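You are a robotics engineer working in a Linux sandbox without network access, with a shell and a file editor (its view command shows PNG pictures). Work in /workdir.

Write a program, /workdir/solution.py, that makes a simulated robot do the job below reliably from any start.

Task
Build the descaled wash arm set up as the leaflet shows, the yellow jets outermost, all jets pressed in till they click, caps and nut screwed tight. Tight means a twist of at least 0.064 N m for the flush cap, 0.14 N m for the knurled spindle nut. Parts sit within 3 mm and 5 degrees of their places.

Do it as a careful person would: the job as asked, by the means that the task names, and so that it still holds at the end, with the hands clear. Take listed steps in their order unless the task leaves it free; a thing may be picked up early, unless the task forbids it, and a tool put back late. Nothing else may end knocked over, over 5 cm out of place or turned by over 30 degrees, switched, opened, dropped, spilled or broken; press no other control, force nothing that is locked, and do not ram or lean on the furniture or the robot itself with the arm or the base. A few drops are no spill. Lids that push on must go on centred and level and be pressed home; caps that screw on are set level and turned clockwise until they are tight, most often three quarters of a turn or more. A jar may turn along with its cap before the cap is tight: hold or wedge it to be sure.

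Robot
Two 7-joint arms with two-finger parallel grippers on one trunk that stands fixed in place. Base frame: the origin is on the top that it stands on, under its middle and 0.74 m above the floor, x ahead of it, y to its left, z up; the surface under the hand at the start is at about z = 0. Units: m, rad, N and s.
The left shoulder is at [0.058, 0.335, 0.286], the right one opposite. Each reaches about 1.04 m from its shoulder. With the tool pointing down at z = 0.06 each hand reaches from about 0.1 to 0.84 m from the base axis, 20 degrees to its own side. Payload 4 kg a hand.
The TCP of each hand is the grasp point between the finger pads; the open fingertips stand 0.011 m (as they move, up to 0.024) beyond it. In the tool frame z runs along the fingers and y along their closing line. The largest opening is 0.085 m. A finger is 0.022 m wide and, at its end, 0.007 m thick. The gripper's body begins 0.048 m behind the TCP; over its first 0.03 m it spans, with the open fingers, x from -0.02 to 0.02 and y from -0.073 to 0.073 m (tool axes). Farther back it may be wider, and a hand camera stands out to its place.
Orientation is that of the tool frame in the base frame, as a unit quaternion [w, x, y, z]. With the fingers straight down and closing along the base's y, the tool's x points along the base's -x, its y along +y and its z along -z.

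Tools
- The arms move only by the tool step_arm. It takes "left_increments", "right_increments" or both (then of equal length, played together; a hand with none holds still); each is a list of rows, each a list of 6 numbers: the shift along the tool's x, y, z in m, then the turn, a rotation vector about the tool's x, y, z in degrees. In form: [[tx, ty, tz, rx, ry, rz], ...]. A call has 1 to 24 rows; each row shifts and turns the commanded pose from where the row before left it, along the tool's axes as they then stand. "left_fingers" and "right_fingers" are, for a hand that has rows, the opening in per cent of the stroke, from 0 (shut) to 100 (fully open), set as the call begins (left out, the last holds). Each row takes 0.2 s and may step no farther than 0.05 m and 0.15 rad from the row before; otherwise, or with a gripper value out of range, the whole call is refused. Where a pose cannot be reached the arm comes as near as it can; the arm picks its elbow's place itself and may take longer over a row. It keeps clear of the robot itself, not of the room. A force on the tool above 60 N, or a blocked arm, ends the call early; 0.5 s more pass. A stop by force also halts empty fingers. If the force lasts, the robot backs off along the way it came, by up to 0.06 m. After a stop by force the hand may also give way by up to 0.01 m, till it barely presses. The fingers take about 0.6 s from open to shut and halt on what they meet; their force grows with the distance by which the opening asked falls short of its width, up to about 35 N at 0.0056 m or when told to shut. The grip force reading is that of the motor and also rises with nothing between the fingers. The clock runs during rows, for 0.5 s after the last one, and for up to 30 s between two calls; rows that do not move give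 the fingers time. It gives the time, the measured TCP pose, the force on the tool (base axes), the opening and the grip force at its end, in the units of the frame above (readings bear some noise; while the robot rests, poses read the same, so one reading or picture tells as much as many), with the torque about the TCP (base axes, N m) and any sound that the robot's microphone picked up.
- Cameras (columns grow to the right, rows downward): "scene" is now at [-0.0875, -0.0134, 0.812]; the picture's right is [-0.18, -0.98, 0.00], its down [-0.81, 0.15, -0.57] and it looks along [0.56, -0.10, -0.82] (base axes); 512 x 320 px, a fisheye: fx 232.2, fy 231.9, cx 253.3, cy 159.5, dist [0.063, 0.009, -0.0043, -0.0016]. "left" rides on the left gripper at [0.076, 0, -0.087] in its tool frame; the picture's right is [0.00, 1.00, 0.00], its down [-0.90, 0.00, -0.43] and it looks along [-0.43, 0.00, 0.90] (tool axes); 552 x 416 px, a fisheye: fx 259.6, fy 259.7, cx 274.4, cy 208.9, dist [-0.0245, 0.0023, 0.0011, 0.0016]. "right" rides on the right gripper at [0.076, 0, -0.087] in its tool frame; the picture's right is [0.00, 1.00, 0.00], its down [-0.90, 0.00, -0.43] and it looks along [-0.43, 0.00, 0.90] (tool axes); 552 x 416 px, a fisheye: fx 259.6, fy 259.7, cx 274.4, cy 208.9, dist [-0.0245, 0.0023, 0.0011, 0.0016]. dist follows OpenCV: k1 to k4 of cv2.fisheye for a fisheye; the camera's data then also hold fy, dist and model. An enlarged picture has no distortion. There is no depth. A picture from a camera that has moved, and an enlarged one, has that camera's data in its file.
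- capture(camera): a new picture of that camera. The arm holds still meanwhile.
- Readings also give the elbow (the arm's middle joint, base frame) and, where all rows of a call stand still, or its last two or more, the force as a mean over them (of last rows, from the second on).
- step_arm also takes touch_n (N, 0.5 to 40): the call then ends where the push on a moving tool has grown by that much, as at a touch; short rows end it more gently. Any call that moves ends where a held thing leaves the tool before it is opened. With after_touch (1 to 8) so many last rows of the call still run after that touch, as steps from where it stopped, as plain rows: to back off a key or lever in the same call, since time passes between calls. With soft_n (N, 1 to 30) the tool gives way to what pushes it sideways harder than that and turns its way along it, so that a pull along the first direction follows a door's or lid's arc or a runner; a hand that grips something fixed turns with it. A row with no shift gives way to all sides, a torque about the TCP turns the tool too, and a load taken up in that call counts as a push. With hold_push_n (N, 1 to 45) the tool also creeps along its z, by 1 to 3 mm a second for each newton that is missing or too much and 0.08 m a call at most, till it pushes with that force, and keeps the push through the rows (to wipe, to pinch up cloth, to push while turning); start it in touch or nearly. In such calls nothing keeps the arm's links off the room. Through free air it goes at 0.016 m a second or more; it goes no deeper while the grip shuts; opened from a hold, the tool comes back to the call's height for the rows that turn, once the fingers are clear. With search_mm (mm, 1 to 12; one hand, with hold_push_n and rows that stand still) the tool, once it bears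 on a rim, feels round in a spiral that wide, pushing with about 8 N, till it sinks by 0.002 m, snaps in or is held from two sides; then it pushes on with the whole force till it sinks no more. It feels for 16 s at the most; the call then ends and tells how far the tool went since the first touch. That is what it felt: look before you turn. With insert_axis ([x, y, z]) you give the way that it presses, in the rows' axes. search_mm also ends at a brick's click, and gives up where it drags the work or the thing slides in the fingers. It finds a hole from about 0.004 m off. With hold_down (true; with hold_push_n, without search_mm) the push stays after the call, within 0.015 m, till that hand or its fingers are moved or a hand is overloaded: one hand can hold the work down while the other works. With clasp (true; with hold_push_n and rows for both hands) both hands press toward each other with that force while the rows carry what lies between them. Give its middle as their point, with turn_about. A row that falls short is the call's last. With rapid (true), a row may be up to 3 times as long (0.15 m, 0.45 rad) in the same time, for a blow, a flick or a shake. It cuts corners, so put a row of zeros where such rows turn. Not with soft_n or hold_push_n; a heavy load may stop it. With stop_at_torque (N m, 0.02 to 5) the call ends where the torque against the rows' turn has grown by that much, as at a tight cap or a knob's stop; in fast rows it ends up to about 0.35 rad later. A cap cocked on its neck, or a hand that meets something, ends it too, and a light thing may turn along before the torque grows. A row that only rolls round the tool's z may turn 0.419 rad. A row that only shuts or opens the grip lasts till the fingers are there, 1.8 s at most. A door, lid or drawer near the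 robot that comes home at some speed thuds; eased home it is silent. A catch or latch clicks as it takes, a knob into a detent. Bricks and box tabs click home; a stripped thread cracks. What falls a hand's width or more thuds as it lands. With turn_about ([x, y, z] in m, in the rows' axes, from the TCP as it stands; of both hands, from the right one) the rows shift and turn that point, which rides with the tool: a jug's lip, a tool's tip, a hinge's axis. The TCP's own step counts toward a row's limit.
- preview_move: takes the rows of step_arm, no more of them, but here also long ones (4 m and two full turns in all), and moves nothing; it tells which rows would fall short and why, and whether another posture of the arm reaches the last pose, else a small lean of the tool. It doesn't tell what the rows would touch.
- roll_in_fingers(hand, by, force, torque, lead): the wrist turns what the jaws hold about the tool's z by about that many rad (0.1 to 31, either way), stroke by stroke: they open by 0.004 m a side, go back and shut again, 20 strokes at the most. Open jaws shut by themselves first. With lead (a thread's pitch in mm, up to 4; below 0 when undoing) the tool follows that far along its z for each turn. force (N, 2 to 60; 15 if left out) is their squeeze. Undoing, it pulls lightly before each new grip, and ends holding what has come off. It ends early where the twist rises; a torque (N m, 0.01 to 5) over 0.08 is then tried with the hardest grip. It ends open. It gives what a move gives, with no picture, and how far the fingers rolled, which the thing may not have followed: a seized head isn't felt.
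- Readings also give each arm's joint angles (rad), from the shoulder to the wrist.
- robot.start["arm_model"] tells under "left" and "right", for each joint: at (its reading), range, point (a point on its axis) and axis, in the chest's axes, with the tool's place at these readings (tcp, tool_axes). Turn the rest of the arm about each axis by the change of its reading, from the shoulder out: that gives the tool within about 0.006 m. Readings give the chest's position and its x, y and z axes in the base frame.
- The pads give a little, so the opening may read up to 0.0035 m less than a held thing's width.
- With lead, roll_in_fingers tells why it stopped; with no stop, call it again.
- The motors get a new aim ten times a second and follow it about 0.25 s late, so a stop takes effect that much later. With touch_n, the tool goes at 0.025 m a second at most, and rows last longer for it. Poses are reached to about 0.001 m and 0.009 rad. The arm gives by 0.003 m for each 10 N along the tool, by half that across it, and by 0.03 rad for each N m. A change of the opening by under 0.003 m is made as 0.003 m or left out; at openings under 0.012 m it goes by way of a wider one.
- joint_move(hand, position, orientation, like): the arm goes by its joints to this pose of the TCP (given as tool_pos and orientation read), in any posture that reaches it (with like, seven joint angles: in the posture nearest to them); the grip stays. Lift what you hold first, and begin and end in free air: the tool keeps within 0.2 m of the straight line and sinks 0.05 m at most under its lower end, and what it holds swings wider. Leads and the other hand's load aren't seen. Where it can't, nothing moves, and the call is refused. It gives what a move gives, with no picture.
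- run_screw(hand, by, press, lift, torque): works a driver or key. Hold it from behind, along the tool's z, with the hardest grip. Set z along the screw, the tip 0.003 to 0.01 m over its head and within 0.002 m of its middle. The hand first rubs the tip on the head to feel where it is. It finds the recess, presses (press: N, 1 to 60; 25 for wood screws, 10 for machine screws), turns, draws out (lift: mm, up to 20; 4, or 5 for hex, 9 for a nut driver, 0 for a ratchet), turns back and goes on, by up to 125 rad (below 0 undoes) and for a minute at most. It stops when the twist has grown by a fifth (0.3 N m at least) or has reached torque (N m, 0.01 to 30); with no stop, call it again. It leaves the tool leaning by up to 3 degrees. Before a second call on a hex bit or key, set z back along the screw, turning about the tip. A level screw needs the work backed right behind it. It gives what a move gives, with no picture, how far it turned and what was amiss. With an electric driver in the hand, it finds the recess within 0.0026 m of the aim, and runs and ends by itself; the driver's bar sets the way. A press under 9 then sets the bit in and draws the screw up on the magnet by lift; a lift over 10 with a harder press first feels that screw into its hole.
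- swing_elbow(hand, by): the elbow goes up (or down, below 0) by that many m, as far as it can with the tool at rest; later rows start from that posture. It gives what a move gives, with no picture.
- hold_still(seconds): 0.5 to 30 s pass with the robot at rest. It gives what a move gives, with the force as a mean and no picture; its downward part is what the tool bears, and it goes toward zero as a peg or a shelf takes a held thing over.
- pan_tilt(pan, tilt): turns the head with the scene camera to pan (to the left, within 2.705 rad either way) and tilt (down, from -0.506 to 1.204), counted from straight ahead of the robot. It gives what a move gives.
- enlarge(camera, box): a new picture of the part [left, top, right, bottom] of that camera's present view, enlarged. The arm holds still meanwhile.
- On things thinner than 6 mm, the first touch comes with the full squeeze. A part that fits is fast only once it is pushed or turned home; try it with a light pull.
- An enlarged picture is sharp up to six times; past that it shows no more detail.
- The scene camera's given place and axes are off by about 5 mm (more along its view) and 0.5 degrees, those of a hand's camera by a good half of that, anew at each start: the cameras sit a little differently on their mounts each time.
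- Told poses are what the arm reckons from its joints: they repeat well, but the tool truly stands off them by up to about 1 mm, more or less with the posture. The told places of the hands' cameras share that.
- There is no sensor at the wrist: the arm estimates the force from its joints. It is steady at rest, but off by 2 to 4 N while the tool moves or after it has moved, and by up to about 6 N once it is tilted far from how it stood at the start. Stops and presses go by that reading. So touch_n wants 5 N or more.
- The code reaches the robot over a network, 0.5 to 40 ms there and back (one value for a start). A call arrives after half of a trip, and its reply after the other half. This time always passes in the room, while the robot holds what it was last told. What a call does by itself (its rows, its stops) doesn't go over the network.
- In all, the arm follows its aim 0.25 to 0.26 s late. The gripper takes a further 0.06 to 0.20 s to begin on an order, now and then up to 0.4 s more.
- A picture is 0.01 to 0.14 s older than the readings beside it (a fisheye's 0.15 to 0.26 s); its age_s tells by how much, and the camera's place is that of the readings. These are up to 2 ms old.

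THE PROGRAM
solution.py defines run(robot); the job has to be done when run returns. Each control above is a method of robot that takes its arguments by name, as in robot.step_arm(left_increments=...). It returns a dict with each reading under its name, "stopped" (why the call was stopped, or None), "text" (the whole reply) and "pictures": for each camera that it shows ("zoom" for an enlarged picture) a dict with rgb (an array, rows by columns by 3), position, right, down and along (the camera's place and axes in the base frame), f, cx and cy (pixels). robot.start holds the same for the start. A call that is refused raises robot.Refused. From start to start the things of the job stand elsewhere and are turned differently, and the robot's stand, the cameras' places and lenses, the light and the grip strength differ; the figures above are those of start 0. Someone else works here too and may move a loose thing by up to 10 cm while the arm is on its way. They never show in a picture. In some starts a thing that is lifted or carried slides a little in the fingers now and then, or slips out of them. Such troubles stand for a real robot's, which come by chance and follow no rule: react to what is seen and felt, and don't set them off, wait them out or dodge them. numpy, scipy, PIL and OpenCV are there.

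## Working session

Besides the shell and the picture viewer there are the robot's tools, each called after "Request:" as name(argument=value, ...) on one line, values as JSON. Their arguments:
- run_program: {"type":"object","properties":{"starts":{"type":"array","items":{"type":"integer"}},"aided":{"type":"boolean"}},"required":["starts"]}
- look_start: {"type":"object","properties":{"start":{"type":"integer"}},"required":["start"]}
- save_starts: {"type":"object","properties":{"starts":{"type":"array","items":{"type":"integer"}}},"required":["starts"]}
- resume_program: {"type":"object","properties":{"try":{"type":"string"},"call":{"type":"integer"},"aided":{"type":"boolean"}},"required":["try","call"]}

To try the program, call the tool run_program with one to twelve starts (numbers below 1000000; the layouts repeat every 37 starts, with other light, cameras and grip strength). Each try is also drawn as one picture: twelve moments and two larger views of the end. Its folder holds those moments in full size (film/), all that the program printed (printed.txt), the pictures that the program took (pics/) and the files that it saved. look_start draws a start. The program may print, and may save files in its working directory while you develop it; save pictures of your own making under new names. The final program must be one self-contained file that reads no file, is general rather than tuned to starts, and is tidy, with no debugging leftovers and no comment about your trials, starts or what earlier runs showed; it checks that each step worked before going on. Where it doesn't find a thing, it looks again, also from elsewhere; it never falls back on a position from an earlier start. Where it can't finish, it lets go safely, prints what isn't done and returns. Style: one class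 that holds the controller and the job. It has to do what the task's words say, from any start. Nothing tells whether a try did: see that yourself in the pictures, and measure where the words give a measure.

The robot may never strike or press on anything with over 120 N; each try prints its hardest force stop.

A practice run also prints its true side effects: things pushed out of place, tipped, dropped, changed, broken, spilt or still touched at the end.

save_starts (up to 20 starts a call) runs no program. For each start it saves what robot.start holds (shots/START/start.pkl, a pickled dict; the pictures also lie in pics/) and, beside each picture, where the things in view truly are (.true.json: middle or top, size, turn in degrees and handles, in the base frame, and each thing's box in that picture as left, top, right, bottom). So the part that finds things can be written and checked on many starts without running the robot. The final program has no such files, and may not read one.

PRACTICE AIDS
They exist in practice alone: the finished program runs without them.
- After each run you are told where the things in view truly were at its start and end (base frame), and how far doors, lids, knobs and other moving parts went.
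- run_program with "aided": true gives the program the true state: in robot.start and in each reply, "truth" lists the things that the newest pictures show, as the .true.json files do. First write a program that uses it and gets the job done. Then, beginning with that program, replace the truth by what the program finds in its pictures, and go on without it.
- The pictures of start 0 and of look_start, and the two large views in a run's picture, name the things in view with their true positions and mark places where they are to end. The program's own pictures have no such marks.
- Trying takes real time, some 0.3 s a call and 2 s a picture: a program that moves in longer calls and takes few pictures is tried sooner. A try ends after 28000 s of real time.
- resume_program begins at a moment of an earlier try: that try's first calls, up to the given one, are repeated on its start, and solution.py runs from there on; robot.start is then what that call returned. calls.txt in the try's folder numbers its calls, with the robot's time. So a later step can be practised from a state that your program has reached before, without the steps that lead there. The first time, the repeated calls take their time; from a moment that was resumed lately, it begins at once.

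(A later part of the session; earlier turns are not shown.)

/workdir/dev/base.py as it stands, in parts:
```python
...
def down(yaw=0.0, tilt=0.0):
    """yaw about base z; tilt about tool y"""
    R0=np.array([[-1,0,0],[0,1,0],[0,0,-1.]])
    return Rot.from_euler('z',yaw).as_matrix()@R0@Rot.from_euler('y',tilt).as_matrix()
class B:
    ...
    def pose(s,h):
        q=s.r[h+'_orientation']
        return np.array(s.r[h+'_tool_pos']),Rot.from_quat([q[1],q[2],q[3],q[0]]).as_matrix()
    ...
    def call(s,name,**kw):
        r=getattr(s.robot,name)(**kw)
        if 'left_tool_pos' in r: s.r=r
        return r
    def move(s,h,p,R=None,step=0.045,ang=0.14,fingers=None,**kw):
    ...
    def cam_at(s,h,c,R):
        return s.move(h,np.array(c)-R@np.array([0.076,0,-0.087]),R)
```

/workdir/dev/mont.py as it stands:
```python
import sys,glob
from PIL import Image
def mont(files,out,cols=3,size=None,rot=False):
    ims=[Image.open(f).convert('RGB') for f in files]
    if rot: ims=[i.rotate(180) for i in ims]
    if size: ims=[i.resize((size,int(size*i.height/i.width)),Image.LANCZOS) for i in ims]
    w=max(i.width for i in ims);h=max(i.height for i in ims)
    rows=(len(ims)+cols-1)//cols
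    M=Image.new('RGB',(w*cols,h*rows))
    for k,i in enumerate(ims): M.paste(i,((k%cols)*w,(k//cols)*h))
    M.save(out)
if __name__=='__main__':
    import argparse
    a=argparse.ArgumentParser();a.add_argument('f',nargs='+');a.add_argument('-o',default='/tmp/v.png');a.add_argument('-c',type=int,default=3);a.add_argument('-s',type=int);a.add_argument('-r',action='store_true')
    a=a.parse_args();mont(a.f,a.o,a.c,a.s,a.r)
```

View /tmp/v1.png

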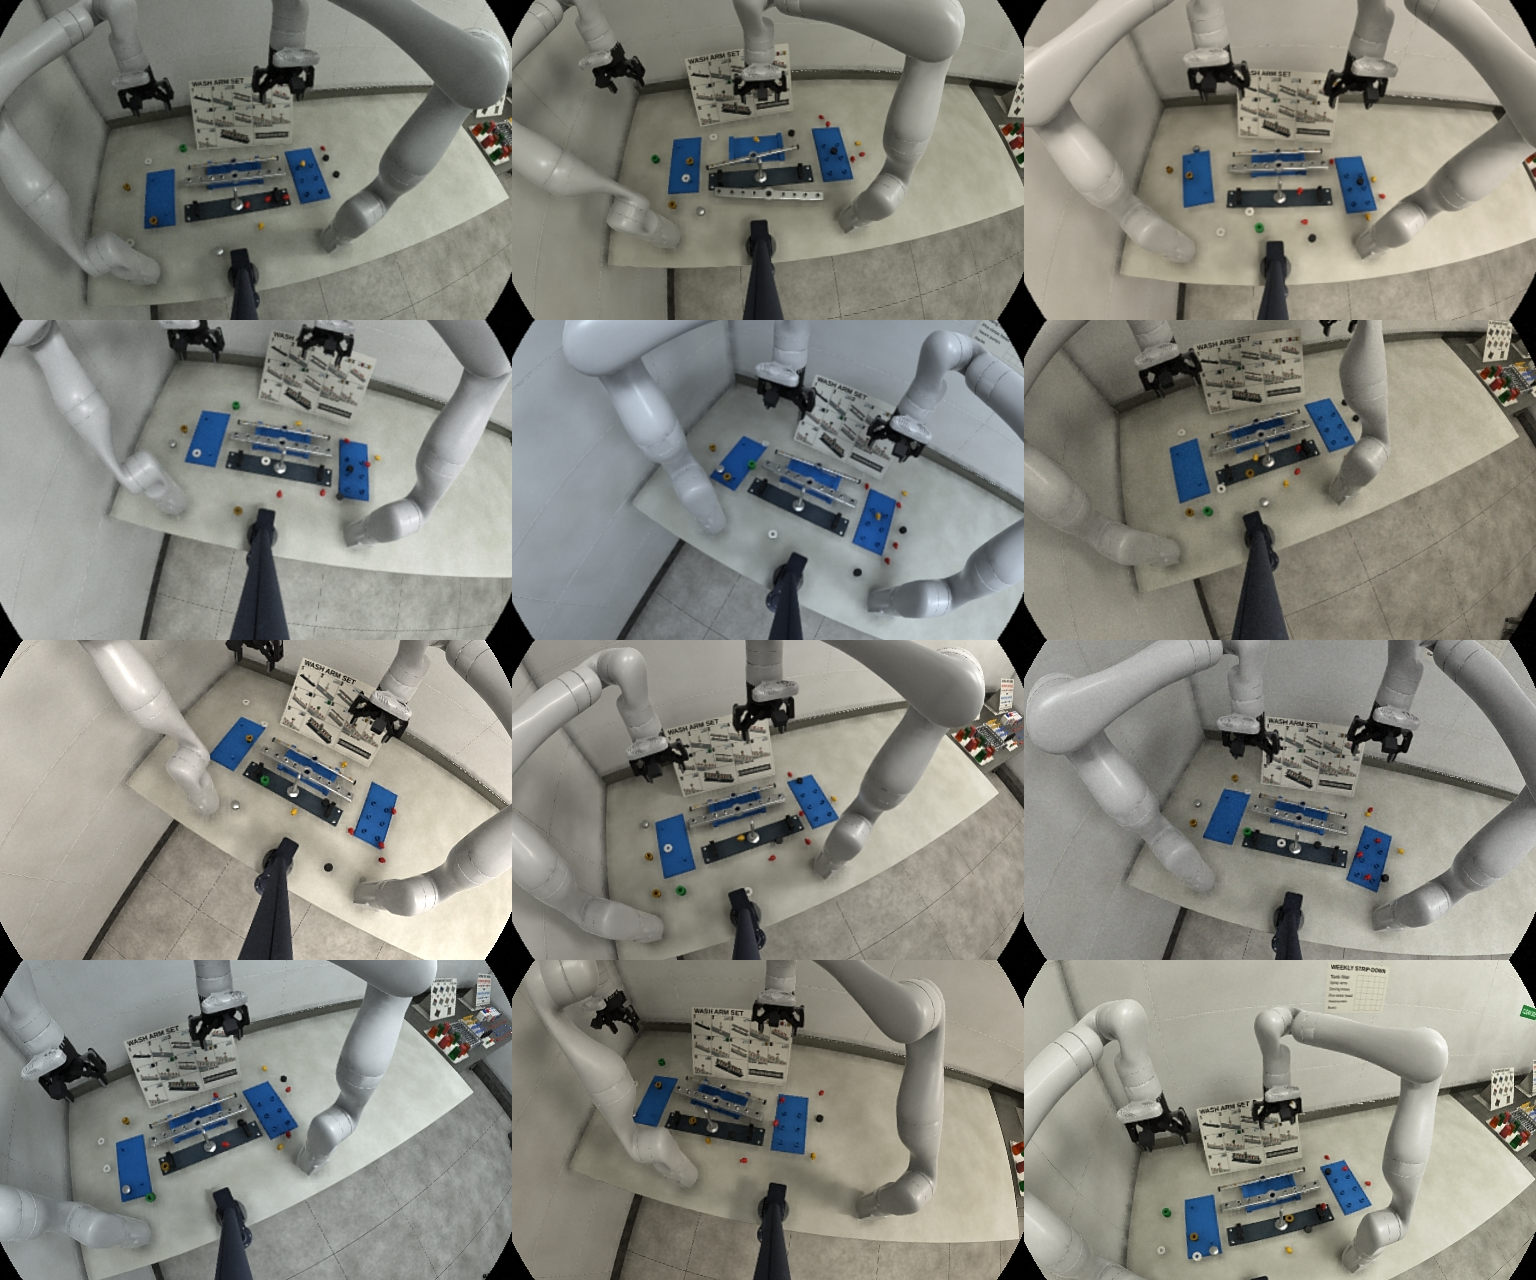

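```bash
cd /workdir; cat >> dev/base.py <<'EOF'
    def fish(s,h,P):
        pic=s.robot.start['pictures'][h]
        p,R=s.pose(h)
        c=p+R@np.array([0.076,0,-0.087])
        A=R@np.array([[0,1,0],[-0.9026,0,-0.4305],[-0.4305,0,0.9026]]).T
        q=(np.array(P)-c)@A
        r=np.hypot(q[0],q[1]); th=np.arctan2(r,q[2]); k=pic['dist']
        d=th*(1+k[0]*th**2+k[1]*th**4+k[2]*th**6+k[3]*th**8)
        return np.array([pic['cx']+pic['f']*d*q[0]/max(r,1e-9),pic['cy']+pic['fy']*d*q[1]/max(r,1e-9)]),np.linalg.norm(q)
    def zoom(s,h,P,size,tag=''):
        uv,d=s.fish(h,P); w=max(size/d*259.6/2,40)
        r=s.robot.enlarge(camera=h,box=[int(uv[0]-w),int(uv[1]-w),int(uv[0]+w),int(uv[1]+w)])
        z=dict(r['pictures']['zoom']); z['hand']=h; z['target']=P; z['read']={k:v for k,v in s.r.items() if k not in('pictures','text','arm_model')}
        s.n+=1
        pickle.dump(z,open(f'z{s.n:03d}{tag}.pkl','wb'))
        return z
    def view(s,h,P,d,yaw,tilt,off=0.12):
        """camera looks at P from distance d; yaw, tilt of tool in degrees; off: angle of P above the picture's middle"""
        R=down(math.radians(yaw),math.radians(tilt))
        a=math.atan2(0.4305,0.9026)-off
        ray=R@np.array([-math.sin(a),0,math.cos(a)])
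        s.cam_at(h,np.array(P)-d*ray,R)
        s.call('hold_still',seconds=0.5)
EOF
cat > dev/e1.py <<'EOF'
def run(robot):
    b=B(robot)
    r=b.move('left',[0.30,0.40,0.38],down())
    S=[0.262,-0.02,0.06]
    for yaw,tilt in [(0,0),(0,25),(60,0),(120,0),(180,0),(180,-25),(90,-30),(30,-30),(-40,-30)]:
        b.view('right',S,0.30,yaw,tilt)
        print(yaw,tilt,b.r['right_tool_pos'],b.r['right_joint angles'],b.r['right_elbow'])
        b.zoom('right',S,0.18,'_sp')
        b.zoom('right',[0.31,-0.02,0.02],0.42,'_all')
EOF
cat dev/base.py dev/e1.py > solution.py
```

```text
(no output)
```

Request:
run_program(starts=[0])

```text
start 0: the program crashed; ended at 19 s after 17 calls; force stops 0; side effects: none; picture: runs/006_start0/film.png
truly, at the start (base frame, m): wide wash arm middle [0.373, -0.03, 0.029], turned -93.0 degrees; thin rinse arm middle [0.443, -0.034, 0.026], turned -93.0 degrees; thrust washer middle [0.531, 0.34, 0.004], turned -180.0 degrees; thrust washer middle [0.171, 0.4, 0.004], turned 118.0 degrees; hub bush middle [0.406, 0.424, 0.014], turned 34.0 degrees; hub bush middle [0.238, 0.294, 0.022], turned 85.0 degrees; hub spacer middle [0.567, 0.177, 0.012], turned 72.0 degrees; drive jet middle [0.163, -0.09, 0.01], turned -24.0 degrees; wash jet middle [0.259, -0.137, 0.02], turned 116.0 degrees; wash jet middle [0.453, -0.434, 0.01], turned 115.0 degrees; wash jet middle [0.254, -0.205, 0.02], turned -86.0 degrees; wash jet middle [0.251, -0.057, 0.02], turned 156.0 degrees; drive jet middle [0.39, -0.314, 0.018], turned -131.0 degrees; flush cap middle [0.403, -0.429, 0.009], turned 18.0 degrees; flush cap middle [0.315, -0.443, 0.009], turned 100.0 degrees; knurled spindle nut middle [0.1, 0.07, 0.011], turned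 51.0 degrees
truly, at the end (base frame, m): wide wash arm middle [0.373, -0.03, 0.029], turned -93.0 degrees; thin rinse arm middle [0.443, -0.034, 0.026], turned -93.0 degrees; thrust washer middle [0.531, 0.34, 0.004], turned -180.0 degrees; thrust washer middle [0.171, 0.4, 0.004], turned 118.0 degrees; hub bush middle [0.406, 0.424, 0.014], turned 34.0 degrees; hub bush middle [0.238, 0.294, 0.022], turned 85.0 degrees; hub spacer middle [0.567, 0.177, 0.012], turned 72.0 degrees; drive jet middle [0.163, -0.09, 0.01], turned -24.0 degrees; wash jet middle [0.259, -0.137, 0.02], turned 116.0 degrees; wash jet middle [0.453, -0.434, 0.01], turned 115.0 degrees; wash jet middle [0.254, -0.205, 0.02], turned -86.0 degrees; wash jet middle [0.251, -0.057, 0.02], turned 156.0 degrees; drive jet middle [0.39, -0.314, 0.018], turned -131.0 degrees; flush cap middle [0.403, -0.429, 0.009], turned 18.0 degrees; flush cap middle [0.315, -0.443, 0.009], turned 100.0 degrees; knurled spindle nut middle [0.1, 0.07, 0.011], turned 51.0 degrees
0 0 [0.2429, -0.0204, 0.2575] [0.667, 0.206, -0.44, 1.817, 0.096, 1.138, 2.005] [0.129, -0.2831, 0.6981]
0 25 [0.3261, -0.0204, 0.2474] [0.415, 0.569, -0.407, 1.422, -0.093, 1.499, 2.365] [0.268, -0.245, 0.641]
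60 0 [0.2524, -0.0369, 0.2571] [0.44, 0.215, -0.658, 1.836, 0.147, 1.138, 3.04] [0.141, -0.2989, 0.6979]
120 0 [0.2715, -0.0369, 0.2573] [0.178, 1.173, -2.07, 1.799, 1.037, 1.92, 3.054] [0.4421, -0.276, 0.4542]
Traceback (most recent call last):
  File "solution.py", line 72, in run
    b.zoom('right',[0.31,-0.02,0.02],0.42,'_all')
    ~~~~~~^^^^^^^^^^^^^^^^^^^^^^^^^^^^^^^^^^^^^^^
  File "solution.py", line 52, in zoom
    r=s.robot.enlarge(camera=h,box=[int(uv[0]-w),int(uv[1]-w),int(uv[0]+w),int(uv[1]+w)])
Refused: -12 is not a number from 0 to 416
```

```bash
cd /workdir; d=$(ls -d runs/*|tail -1); ls $d; f=($(ls $d/pics/*zoom.png)); python3 dev/mont.py ${f[0]} ${f[2]} ${f[4]} ${f[6]} ${f[8]} ${f[10]} ${f[12]} ${f[14]} ${f[16]} -r -o /tmp/v1.png
```

```text
calls.txt
film
film.png
pics
printed.txt
solution.py
z001_sp.pkl
z002_all.pkl
z003_sp.pkl
z004_all.pkl
z005_sp.pkl
z006_all.pkl
z007_sp.pkl
```

View /tmp/v1.png

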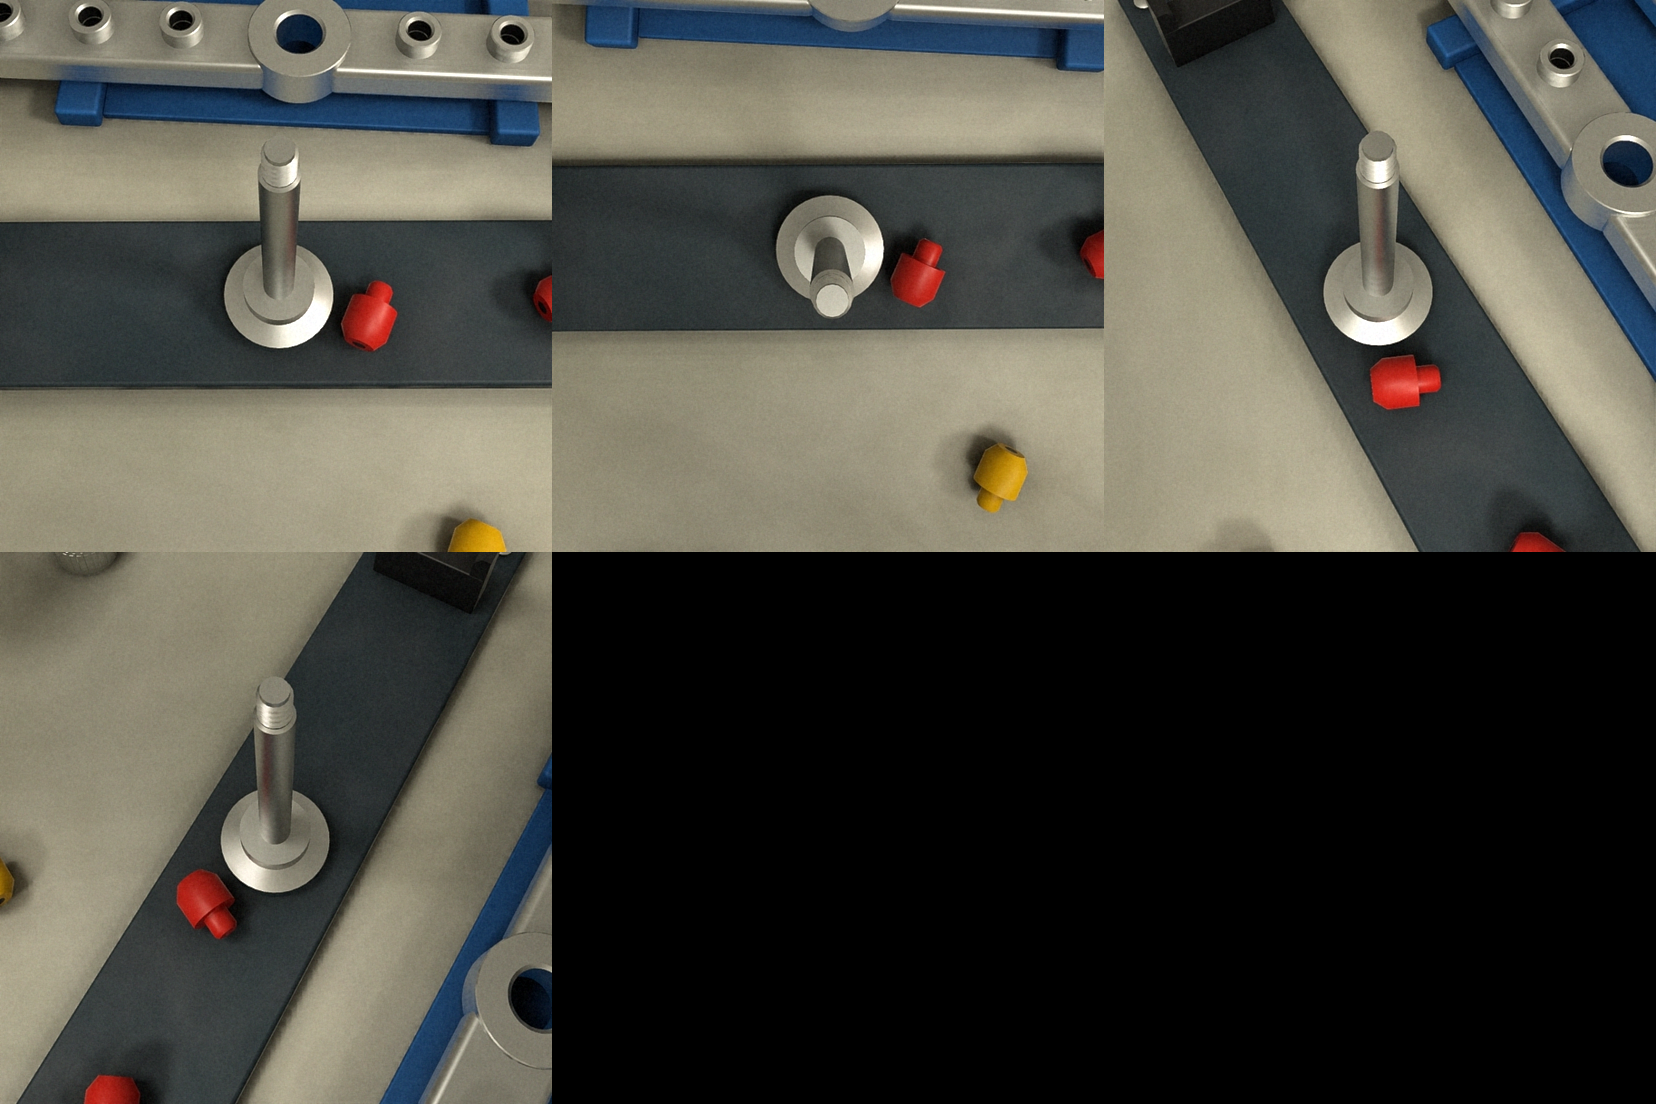

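```bash
cd /workdir; python3 - <<'EOF'
s=open('dev/base.py').read()
s=s.replace("box=[int(uv[0]-w),int(uv[1]-w),int(uv[0]+w),int(uv[1]+w)]","box=[max(0,int(uv[0]-w)),max(0,int(uv[1]-w)),min(552,int(uv[0]+w)),min(416,int(uv[1]+w))]")
open('dev/base.py','w').write(s)
EOF
cat > dev/e1.py <<'EOF'
def run(robot):
    b=B(robot)
    r=b.move('left',[0.30,0.40,0.38],down())
    S=[0.262,-0.02,0.06]
    h='right'
    for yaw,tilt in [(0,0),(0,25),(50,-25),(0,-10),(-60,0),(-90,-30),(-120,10),(-180,0),(-180,25),(-120,-20)]:
        b.view(h,S,0.30,yaw,tilt)
        print(yaw,tilt,b.r['right_tool_pos'],b.r['right_joint angles'],b.r['right_elbow'])
        b.zoom(h,S,0.18,'_sp')
        b.zoom(h,[0.33,-0.02,0.02],0.42,'_all')
    b.move(h,[0.3,-0.3,0.3],down(-1.0))
    for P,tag in [([0.315,-0.443,0.009],'cap'),([0.39,-0.314,0.018],'jet'),([0.26,-0.17,0.03],'cradle'),([0.365,-0.17,0.04],'armend')]:
        for yaw,tilt in [(0,15),(0,-30),(-70,-30)] if P[1]<-0.3 else [(0,15),(40,-20),(-70,-10)]:
            b.view(h,P,0.22,yaw,tilt)
            print(tag,yaw,tilt,b.r['right_tool_pos'],b.r['right_joint angles'],b.r['right_elbow'])
            b.zoom(h,P,0.07 if P[1]<-0.3 else 0.12,'_'+tag)
    b.move(h,[0.3,-0.4,0.35],down(-0.5))
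    h='left'
    for P,tag in [([0.406,0.424,0.014],'bush'),([0.531,0.34,0.004],'washer'),([0.567,0.177,0.012],'spacer'),([0.1,0.07,0.011],'nut')]:
        for yaw,tilt in [(0,15),(0,-30),(50,-30)] if tag!='nut' else [(90,15),(170,-15),(200,-25)]:
            b.view(h,P,0.22 if tag!='nut' else 0.28,yaw,tilt)
            print(tag,yaw,tilt,b.r['left_tool_pos'],b.r['left_joint angles'],b.r['left_elbow'])
            b.zoom(h,P,0.07,'_'+tag)
EOF
cat dev/base.py dev/e1.py > solution.py
```

```text
(no output)
```

Request:
run_program(starts=[0])

```text
start 0: the program ran to its end; ended at 125 s after 115 calls; force stops 0; side effects: none; picture: runs/007_start0/film.png
truly, at the start (base frame, m): wide wash arm middle [0.373, -0.03, 0.029], turned -93.0 degrees; thin rinse arm middle [0.443, -0.034, 0.026], turned -93.0 degrees; thrust washer middle [0.531, 0.34, 0.004], turned -180.0 degrees; thrust washer middle [0.171, 0.4, 0.004], turned 118.0 degrees; hub bush middle [0.406, 0.424, 0.014], turned 34.0 degrees; hub bush middle [0.238, 0.294, 0.022], turned 85.0 degrees; hub spacer middle [0.567, 0.177, 0.012], turned 72.0 degrees; drive jet middle [0.163, -0.09, 0.01], turned -24.0 degrees; wash jet middle [0.259, -0.137, 0.02], turned 116.0 degrees; wash jet middle [0.453, -0.434, 0.01], turned 115.0 degrees; wash jet middle [0.254, -0.205, 0.02], turned -86.0 degrees; wash jet middle [0.251, -0.057, 0.02], turned 156.0 degrees; drive jet middle [0.39, -0.314, 0.018], turned -131.0 degrees; flush cap middle [0.403, -0.429, 0.009], turned 18.0 degrees; flush cap middle [0.315, -0.443, 0.009], turned 100.0 degrees; knurled spindle nut middle [0.1, 0.07, 0.011], turned 51.0 degrees
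truly, at the end (base frame, m): wide wash arm middle [0.373, -0.03, 0.029], turned -93.0 degrees; thin rinse arm middle [0.443, -0.034, 0.026], turned -93.0 degrees; thrust washer middle [0.531, 0.34, 0.004], turned -180.0 degrees; thrust washer middle [0.171, 0.4, 0.004], turned 118.0 degrees; hub bush middle [0.406, 0.424, 0.014], turned 34.0 degrees; hub bush middle [0.238, 0.294, 0.022], turned 85.0 degrees; hub spacer middle [0.567, 0.177, 0.012], turned 72.0 degrees; drive jet middle [0.163, -0.09, 0.01], turned -24.0 degrees; wash jet middle [0.259, -0.137, 0.02], turned 116.0 degrees; wash jet middle [0.453, -0.434, 0.01], turned 115.0 degrees; wash jet middle [0.254, -0.205, 0.02], turned -86.0 degrees; wash jet middle [0.251, -0.057, 0.02], turned 156.0 degrees; drive jet middle [0.39, -0.314, 0.018], turned -131.0 degrees; flush cap middle [0.403, -0.429, 0.009], turned 18.0 degrees; flush cap middle [0.315, -0.443, 0.009], turned 100.0 degrees; knurled spindle nut middle [0.1, 0.07, 0.011], turned 51.0 degrees
83, 2.159, 0.997, 1.199, 0.311] [0.301, -0.324, 0.6311]
cradle 0 15 [0.2974, -0.17, 0.1449] [-0.396, 0.946, -1.499, 2.033, 0.744, 1.276, 1.702] [0.3671, -0.4709, 0.537]
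cradle 40 -20 [0.2466, -0.1878, 0.1474] [-0.768, 0.377, -1.684, 2.532, 0.819, 0.583, 2.128] [0.1589, -0.443, 0.6791]
cradle -70 -10 [0.2547, -0.1551, 0.1506] [0.223, 0.318, -0.838, 2.224, 0.49, 0.887, 0.52] [0.1859, -0.3091, 0.6871]
armend 0 15 [0.4022, -0.1704, 0.1552] [-0.318, 0.862, -1.194, 1.707, 0.611, 1.321, 2.114] [0.3569, -0.4379, 0.5642]
armend 40 -20 [0.3376, -0.1924, 0.1557] [-0.81, 0.572, -1.592, 2.443, 1.147, 0.632, 2.222] [0.205, -0.4991, 0.6429]
armend -70 -10 [0.3601, -0.1556, 0.1608] [0.024, 0.482, -0.883, 1.988, 0.614, 1.026, 0.681] [0.2511, -0.3331, 0.6609]
STOP stopped in row 4 (left hand): the arm was blocked (upper arm on something outside); the commanded pose is now the measured one
bush 0 15 [0.3479, 0.4092, 0.2968] [-1.347, 0.531, -1.649, 1.803, 0.51, 1.501, 2.731] [0.094, 0.5349, 0.6522]
STOP stopped in row 2 (left hand): the arm was blocked (upper arm on something outside); the commanded pose is now the measured one
bush 0 -30 [0.3488, 0.4086, 0.2898] [-1.356, 0.529, -1.662, 1.836, 0.529, 1.464, 2.717] [0.092, 0.5349, 0.6522]
bush 50 -30 [0.3702, 0.3812, 0.1227] [-0.257, 0.38, -0.696, 2.51, 1.428, 0.742, 0.586] [0.2058, 0.3749, 0.6779]
STOP stopped in row 7 (left hand): the arm was blocked (upper arm on something outside); the commanded pose is now the measured one
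washer 0 15 [0.4893, 0.3578, 0.1275] [-0.684, 0.812, -1.148, 1.847, 0.962, 1.134, 1.943] [0.288, 0.5278, 0.5789]
washer 0 -30 [0.4767, 0.3355, 0.1153] [-0.836, 0.707, -1.159, 2.398, 1.894, 0.681, 1.372] [0.2328, 0.5349, 0.6099]
washer 50 -30 [0.4945, 0.2978, 0.111] [-0.248, 0.785, -1.004, 2.07, 1.384, 1.196, 0.698] [0.3431, 0.4102, 0.587]
spacer 0 15 [0.6044, 0.1774, 0.1281] [-0.122, 1.237, -1.264, 0.906, 0.946, 1.742, 2.403] [0.4519, 0.3882, 0.429]
spacer 0 -30 [0.5113, 0.1763, 0.1201] [-0.258, 0.757, -1.087, 2.168, 1.656, 0.895, 1.222] [0.333, 0.4109, 0.5959]
spacer 50 -30 [0.53, 0.135, 0.1201] [0.182, 0.888, -0.899, 1.669, 1.225, 1.354, 0.742] [0.3799, 0.2799, 0.555]
nut 90 15 [0.101, 0.1019, 0.1881] [-0.653, 0.314, -2.149, 2.473, 0.417, 0.621, -0.23] [0.15, 0.418, 0.6881]
nut 170 -15 [0.1584, 0.0592, 0.1797] [-1.26, -0.562, -1.815, 2.042, -0.658, 1.314, -0.061] [-0.023, 0.1158, 0.639]
nut 200 -25 [0.1824, 0.0999, 0.1677] [-1.609, -0.593, -1.799, 2.169, -0.771, 1.398, -0.091] [0.0561, 0.0891, 0.631]
```

```bash
cd /workdir; d=$(ls -d runs/*|tail -1); ls $d; f=($(ls $d/pics/*zoom.png)); python3 dev/mont.py ${f[@]:20:12} -r -c 4 -s 450 -o /tmp/v1.png;  python3 dev/mont.py ${f[@]:32:12} -r -c 4 -s 450 -o /tmp/v2.png
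```

```text
calls.txt
film
film.png
pics
printed.txt
solution.py
z001_sp.pkl
z002_all.pkl
z003_sp.pkl
z004_all.pkl
z005_sp.pkl
z006_all.pkl
z007_sp.pkl
z008_all.pkl
z009_sp.pkl
z010_all.pkl
z011_sp.pkl
z012_all.pkl
z013_sp.pkl
z014_all.pkl
z015_sp.pkl
z016_all.pkl
z017_sp.pkl
z018_all.pkl
z019_sp.pkl
z020_all.pkl
z021_cap.pkl
z022_cap.pkl
z023_cap.pkl
z024_jet.pkl
z025_jet.pkl
z026_jet.pkl
z027_cradle.pkl
z028_cradle.pkl
z029_cradle.pkl
z030_armend.pkl
z031_armend.pkl
z032_armend.pkl
z033_bush.pkl
z034_bush.pkl
z035_bush.pkl
z036_washer.pkl
z037_washer.pkl
z038_washer.pkl
z039_spacer.pkl
z040_spacer.pkl
z041_spacer.pkl
z042_nut.pkl
z043_nut.pkl
z044_nut.pkl
```

View /tmp/v1.png

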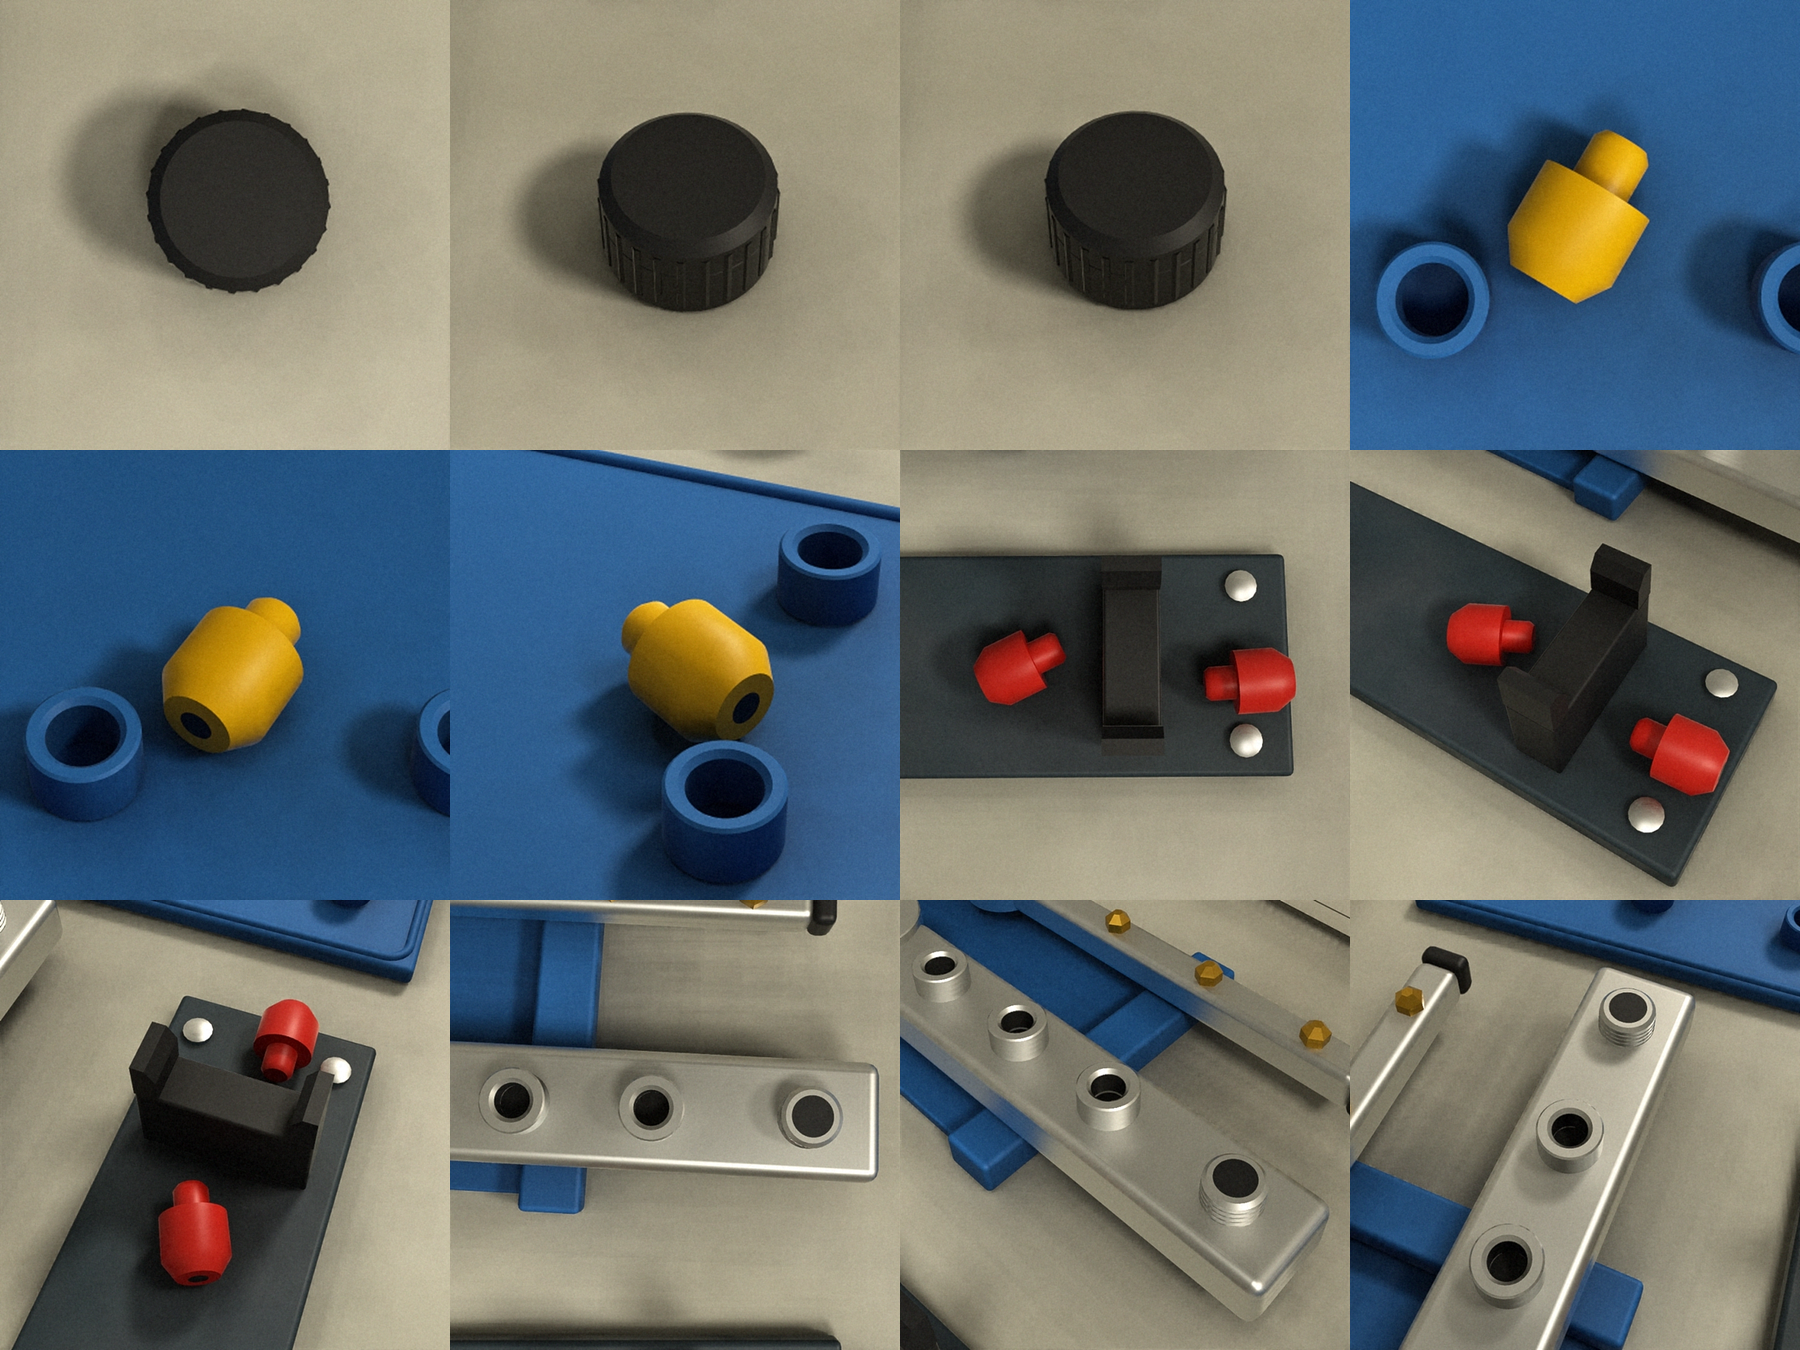

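View /tmp/v2.png

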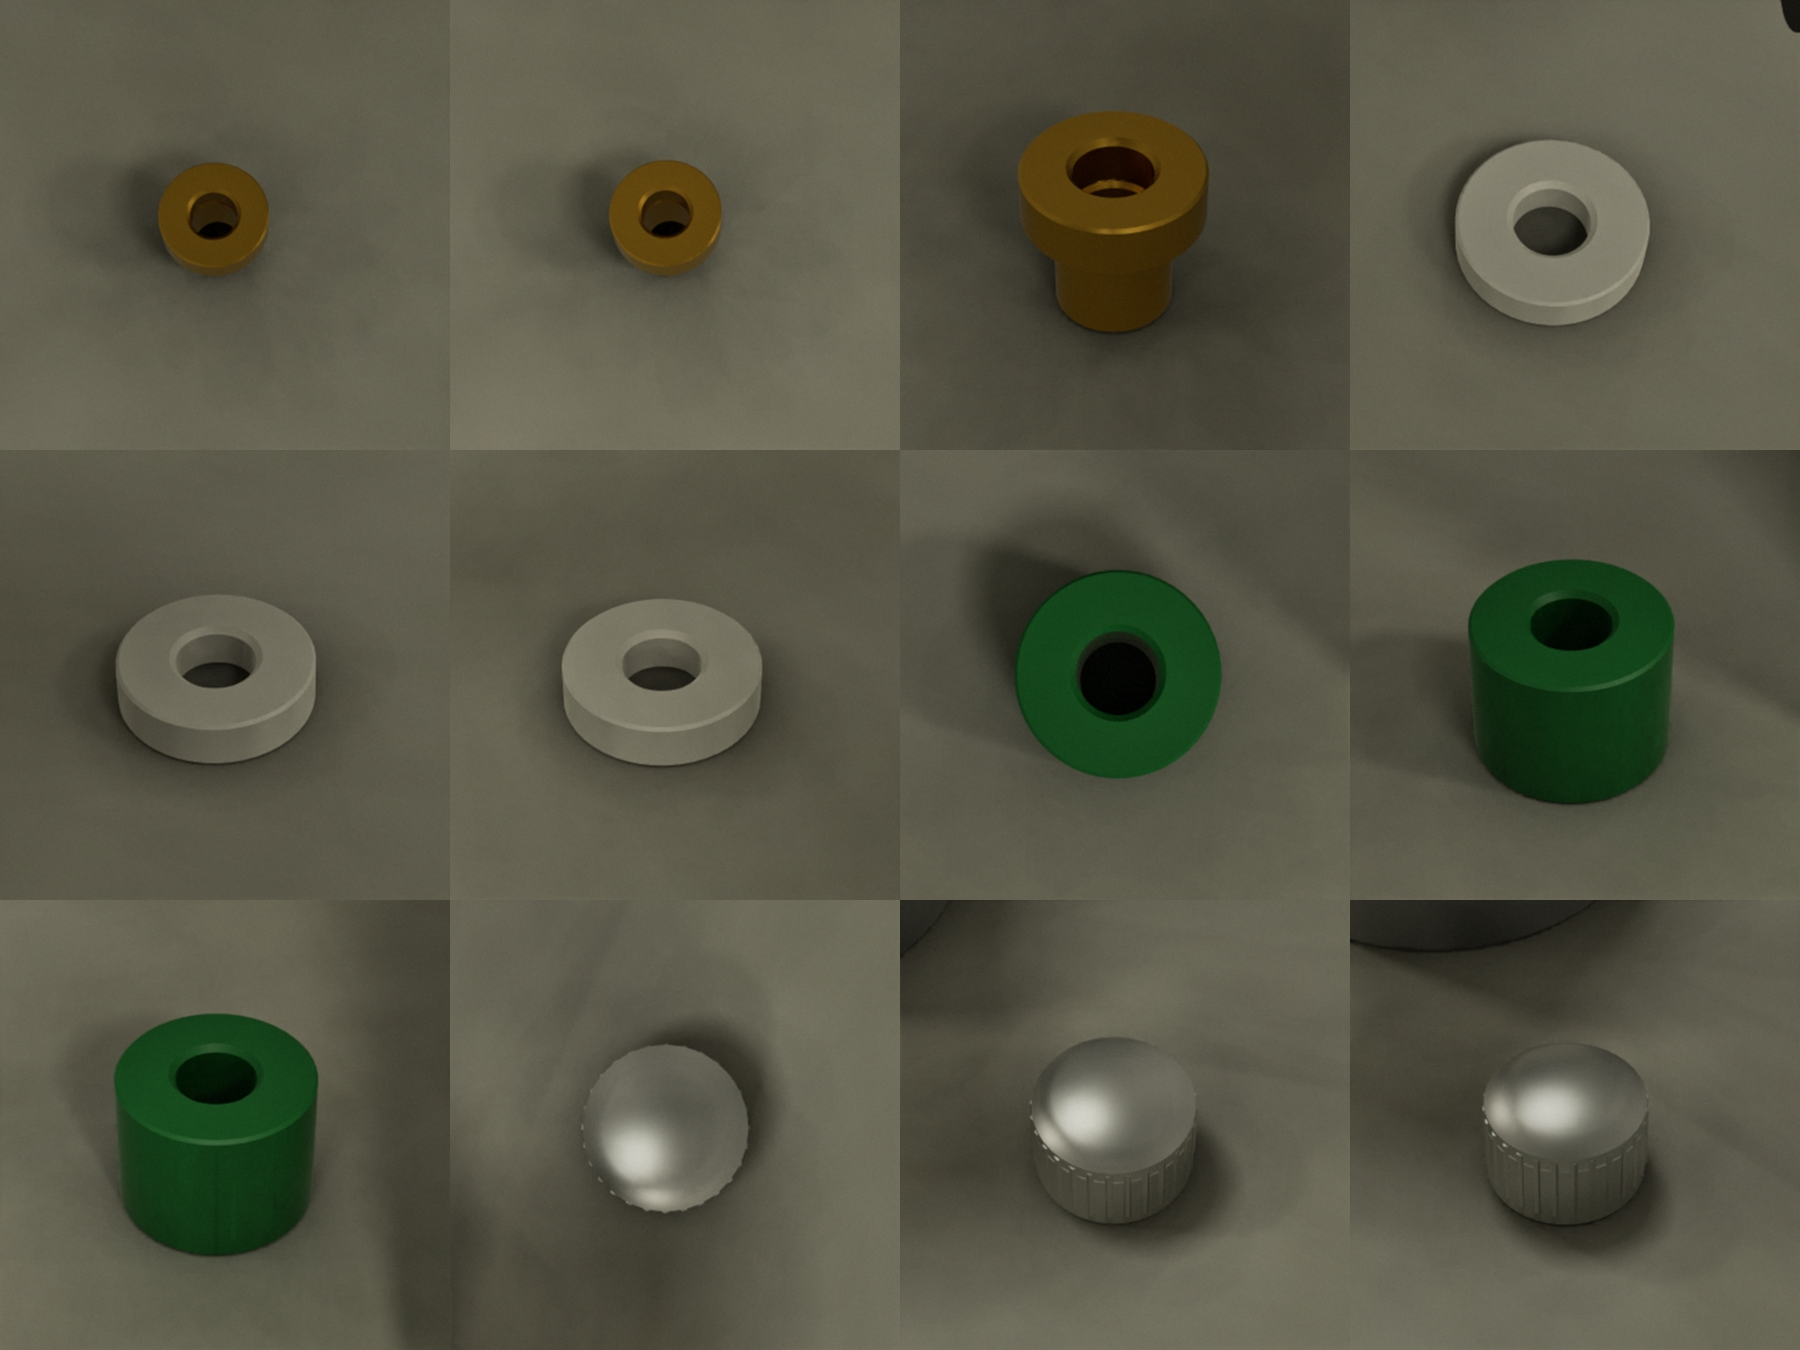

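Request:
save_starts(starts=[12,13,14,15,16,17,18,19,20,21,22,23,24])

```text
shots/12: start.pkl, pics/000_scene.true.json, pics/000_right.true.json, pics/000_left.true.json
shots/13: start.pkl, pics/000_scene.true.json, pics/000_right.true.json, pics/000_left.true.json
shots/14: start.pkl, pics/000_scene.true.json, pics/000_right.true.json, pics/000_left.true.json
shots/15: start.pkl, pics/000_scene.true.json, pics/000_right.true.json, pics/000_left.true.json
shots/16: start.pkl, pics/000_scene.true.json, pics/000_right.true.json, pics/000_left.true.json
shots/17: start.pkl, pics/000_scene.true.json, pics/000_right.true.json, pics/000_left.true.json
shots/18: start.pkl, pics/000_scene.true.json, pics/000_right.true.json, pics/000_left.true.json
shots/19: start.pkl, pics/000_scene.true.json, pics/000_right.true.json, pics/000_left.true.json
shots/20: start.pkl, pics/000_scene.true.json, pics/000_right.true.json, pics/000_left.true.json
shots/21: start.pkl, pics/000_scene.true.json, pics/000_right.true.json, pics/000_left.true.json
shots/22: start.pkl, pics/000_scene.true.json, pics/000_right.true.json, pics/000_left.true.json
shots/23: start.pkl, pics/000_scene.true.json, pics/000_right.true.json, pics/000_left.true.json
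shots/24: start.pkl, pics/000_scene.true.json, pics/000_right.true.json, pics/000_left.true.json
```

```bash
cd /workdir; cat > dev/truth.py <<'EOF'
import json
def truth(s):
    seen={}
    for c in ['scene','right','left']:
        for t in json.load(open(f'/workdir/shots/{s}/pics/000_{c}.true.json'))['things']:
            seen[(t['name'],tuple(t['centre']))]=t
    return [t for k,t in sorted(seen.items())]
EOF
python3 - <<'EOF'
import sys; sys.path.insert(0,'/workdir/dev')
from truth import truth
import numpy as np
for s in range(25):
    T=truth(s)
    out=[]
    for t in T:
        n=t['name'];c=t['centre']
        odd=('arm' in n) or ('jet' in n and t['tilt']!=90) or ('jet' not in n and t['tilt']!=0) or np.hypot(c[0]-0.06,abs(c[1])-0.33)<0.15 or c[0]<0.1 or c[0]>0.56
        if odd: out.append(f"{n.split()[-1] if 'arm' not in n else n.split()[0]}({c[0]},{c[1]},{c[2]}) y{t['yaw']:.0f} t{t['tilt']}")
    print(s,len(T),'; '.join(out))
EOF
python3 - <<'EOF'
import pickle,sys
sys.path.insert(0,'/workdir/dev')
from PIL import Image
from mont import mont
fs=[]
for s in range(12,24):
    st=pickle.load(open(f'/workdir/shots/{s}/start.pkl','rb'))
    Image.fromarray(st['pictures']['scene']['rgb']).save(f'/tmp/s{s}.png'); fs.append(f'/tmp/s{s}.png')
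mont(fs,'/tmp/v1.png',3)
EOF
```

```text
0 16 spacer(0.567,0.177,0.012) y72 t0; thin(0.443,-0.034,0.026) y-93 t0; washer(0.171,0.4,0.004) y118 t0; wide(0.373,-0.03,0.029) y-93 t0
1 16 bush(0.17,0.314,0.014) y-80 t0; nut(0.144,0.208,0.011) y-173 t0; thin(0.343,0.002,0.026) y-80 t0; wide(0.186,-0.043,0.02) y-97 t7
2 16 jet(0.166,-0.349,0.01) y-87 t90; bush(0.392,0.447,0.014) y132 t180; nut(0.494,0.339,0.015) y-68 t18; thin(0.458,-0.018,0.026) y-89 t0; wide(0.388,-0.02,0.029) y-89 t0
3 16 cap(0.191,-0.254,0.014) y-81 t26; bush(0.07,0.096,0.014) y128 t0; thin(0.425,-0.012,0.026) y-90 t0; wide(0.355,-0.012,0.029) y-90 t0
4 16 cap(0.125,-0.213,0.009) y-90 t0; thin(0.454,0.077,0.021) y-84 t3; washer(0.463,0.324,0.009) y116 t20; jet(0.451,-0.296,0.01) y-82 t72; wide(0.358,0.08,0.029) y-90 t0
5 16 thin(0.438,-0.131,0.026) y-92 t0; washer(0.219,0.076,0.011) y72 t29; jet(0.176,-0.415,0.01) y-131 t90; wide(0.368,-0.129,0.029) y-92 t0
6 16 cap(0.079,-0.16,0.009) y27 t0; bush(0.131,0.394,0.014) y-62 t0; nut(0.106,0.234,0.011) y109 t0; thin(0.421,0.07,0.026) y-90 t0; washer(0.483,0.333,0.008) y-122 t17; jet(0.2,-0.334,0.01) y100 t90; wide(0.351,0.07,0.029) y-90 t0
7 16 cap(0.215,-0.206,0.014) y-104 t30; bush(0.169,0.278,0.014) y96 t0; thin(0.46,-0.105,0.026) y-92 t0; washer(0.078,-0.033,0.004) y-107 t0; jet(0.172,-0.306,0.01) y-163 t90; jet(0.291,-0.337,0.013) y84 t180; wide(0.39,-0.102,0.029) y-92 t0
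8 16 cap(0.209,-0.322,0.013) y15 t21; thin(0.45,0.037,0.026) y-93 t0; washer(0.477,0.283,0.009) y-133 t22; wide(0.381,0.041,0.029) y-93 t0
9 16 jet(0.156,-0.258,0.01) y116 t90; cap(0.306,-0.164,0.014) y15 t28; spacer(0.162,0.244,0.016) y95 t18; thin(0.432,-0.01,0.026) y-91 t0; jet(0.186,-0.308,0.01) y-83 t90; wide(0.362,-0.009,0.029) y-91 t0
10 16 thin(0.436,0.283,0.026) y-100 t0; washer(0.077,0.436,0.004) y-152 t0; wide(0.367,0.295,0.029) y-100 t0
11 16 cap(0.215,-0.208,0.015) y-77 t32; thin(0.47,-0.097,0.026) y91 t0; wide(0.379,-0.116,0.029) y-89 t0
12 16 jet(0.166,0.357,0.01) y-74 t90; bush(0.047,0.567,0.014) y-167 t0; thin(0.428,0.48,0.026) y-90 t0; washer(0.019,0.637,0.004) y172 t0; wide(0.358,0.48,0.029) y-90 t0
13 16 jet(0.103,-0.225,0.01) y-157 t90; cap(0.256,-0.155,0.014) y157 t28; nut(0.057,0.14,0.011) y73 t0; thin(0.392,0.041,0.026) y-88 t0; jet(0.189,-0.361,0.01) y-75 t90; wide(0.322,0.039,0.029) y-88 t0
14 16 bush(0.636,0.717,0.014) y-163 t0; spacer(0.722,0.313,0.012) y45 t0; nut(0.675,0.505,0.019) y30 t0; thin(0.571,0.249,0.026) y-135 t0; washer(0.611,0.599,0.012) y162 t0; washer(0.788,0.611,0.004) y-68 t0; jet(0.572,0.181,0.01) y87 t90; wide(0.522,0.298,0.029) y-135 t0
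15 16 cap(0.584,-0.222,0.009) y-6 t0; thin(0.441,0.083,0.026) y-96 t0; washer(0.098,0.108,0.004) y-104 t0; jet(0.156,-0.261,0.01) y69 t90; wide(0.371,0.091,0.029) y-96 t0
16 16 cap(0.077,0.123,0.009) y-3 t0; cap(0.47,-0.089,0.015) y174 t33; thin(0.435,0.272,0.026) y-93 t0; wide(0.366,0.276,0.029) y-93 t0
17 16 bush(0.166,0.257,0.014) y166 t0; nut(0.568,0.344,0.011) y-56 t0; thin(0.44,-0.002,0.026) y-88 t0; wide(0.37,-0.004,0.029) y-88 t0
18 16 jet(0.182,-0.243,0.01) y114 t90; thin(0.446,-0.004,0.026) y-90 t0; washer(0.091,0.103,0.004) y-98 t0; wide(0.376,-0.004,0.029) y-90 t0
19 16 cap(0.092,-0.151,0.009) y-61 t0; cap(0.212,-0.473,0.014) y36 t25; thin(0.44,-0.145,0.026) y-99 t0; wide(0.371,-0.134,0.029) y-99 t0
20 16 jet(0.165,-0.341,0.01) y159 t90; jet(0.205,-0.347,0.01) y36 t90; bush(0.062,0.228,0.014) y-65 t0; nut(0.4,0.307,0.016) y-131 t20; thin(0.402,0.078,0.026) y-89 t0; wide(0.332,0.077,0.029) y-89 t0
21 16 spacer(0.214,-0.127,0.018) y-164 t29; nut(0.424,0.109,0.016) y43 t24; thin(0.428,-0.12,0.026) y-90 t0; washer(0.133,0.246,0.004) y-111 t0; wide(0.358,-0.12,0.029) y-90 t0
22 16 jet(0.184,-0.4,0.01) y106 t90; cap(0.117,-0.204,0.009) y-114 t0; bush(0.028,0.141,0.014) y-143 t0; spacer(0.314,0.209,0.017) y-138 t25; nut(0.022,0.229,0.011) y29 t0; thin(0.416,-0.003,0.026) y89 t0; jet(0.442,-0.395,0.013) y-42 t180; wide(0.327,-0.031,0.029) y-89 t0
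23 16 spacer(0.569,0.305,0.012) y-109 t0; thin(0.358,-0.06,0.025) y-57 t1; jet(0.176,-0.256,0.01) y-121 t90; wide(0.155,0.008,0.015) y-81 t0
24 16 cap(0.17,-0.37,0.009) y-45 t0; cap(0.599,-0.233,0.009) y153 t0; bush(0.157,0.217,0.014) y-61 t0; nut(0.098,0.221,0.011) y33 t0; thin(0.428,0.03,0.026) y-90 t0; washer(0.596,0.353,0.004) y-21 t0; jet(0.404,-0.371,0.012) y-70 t124; wide(0.358,0.03,0.029) y-90 t0
```

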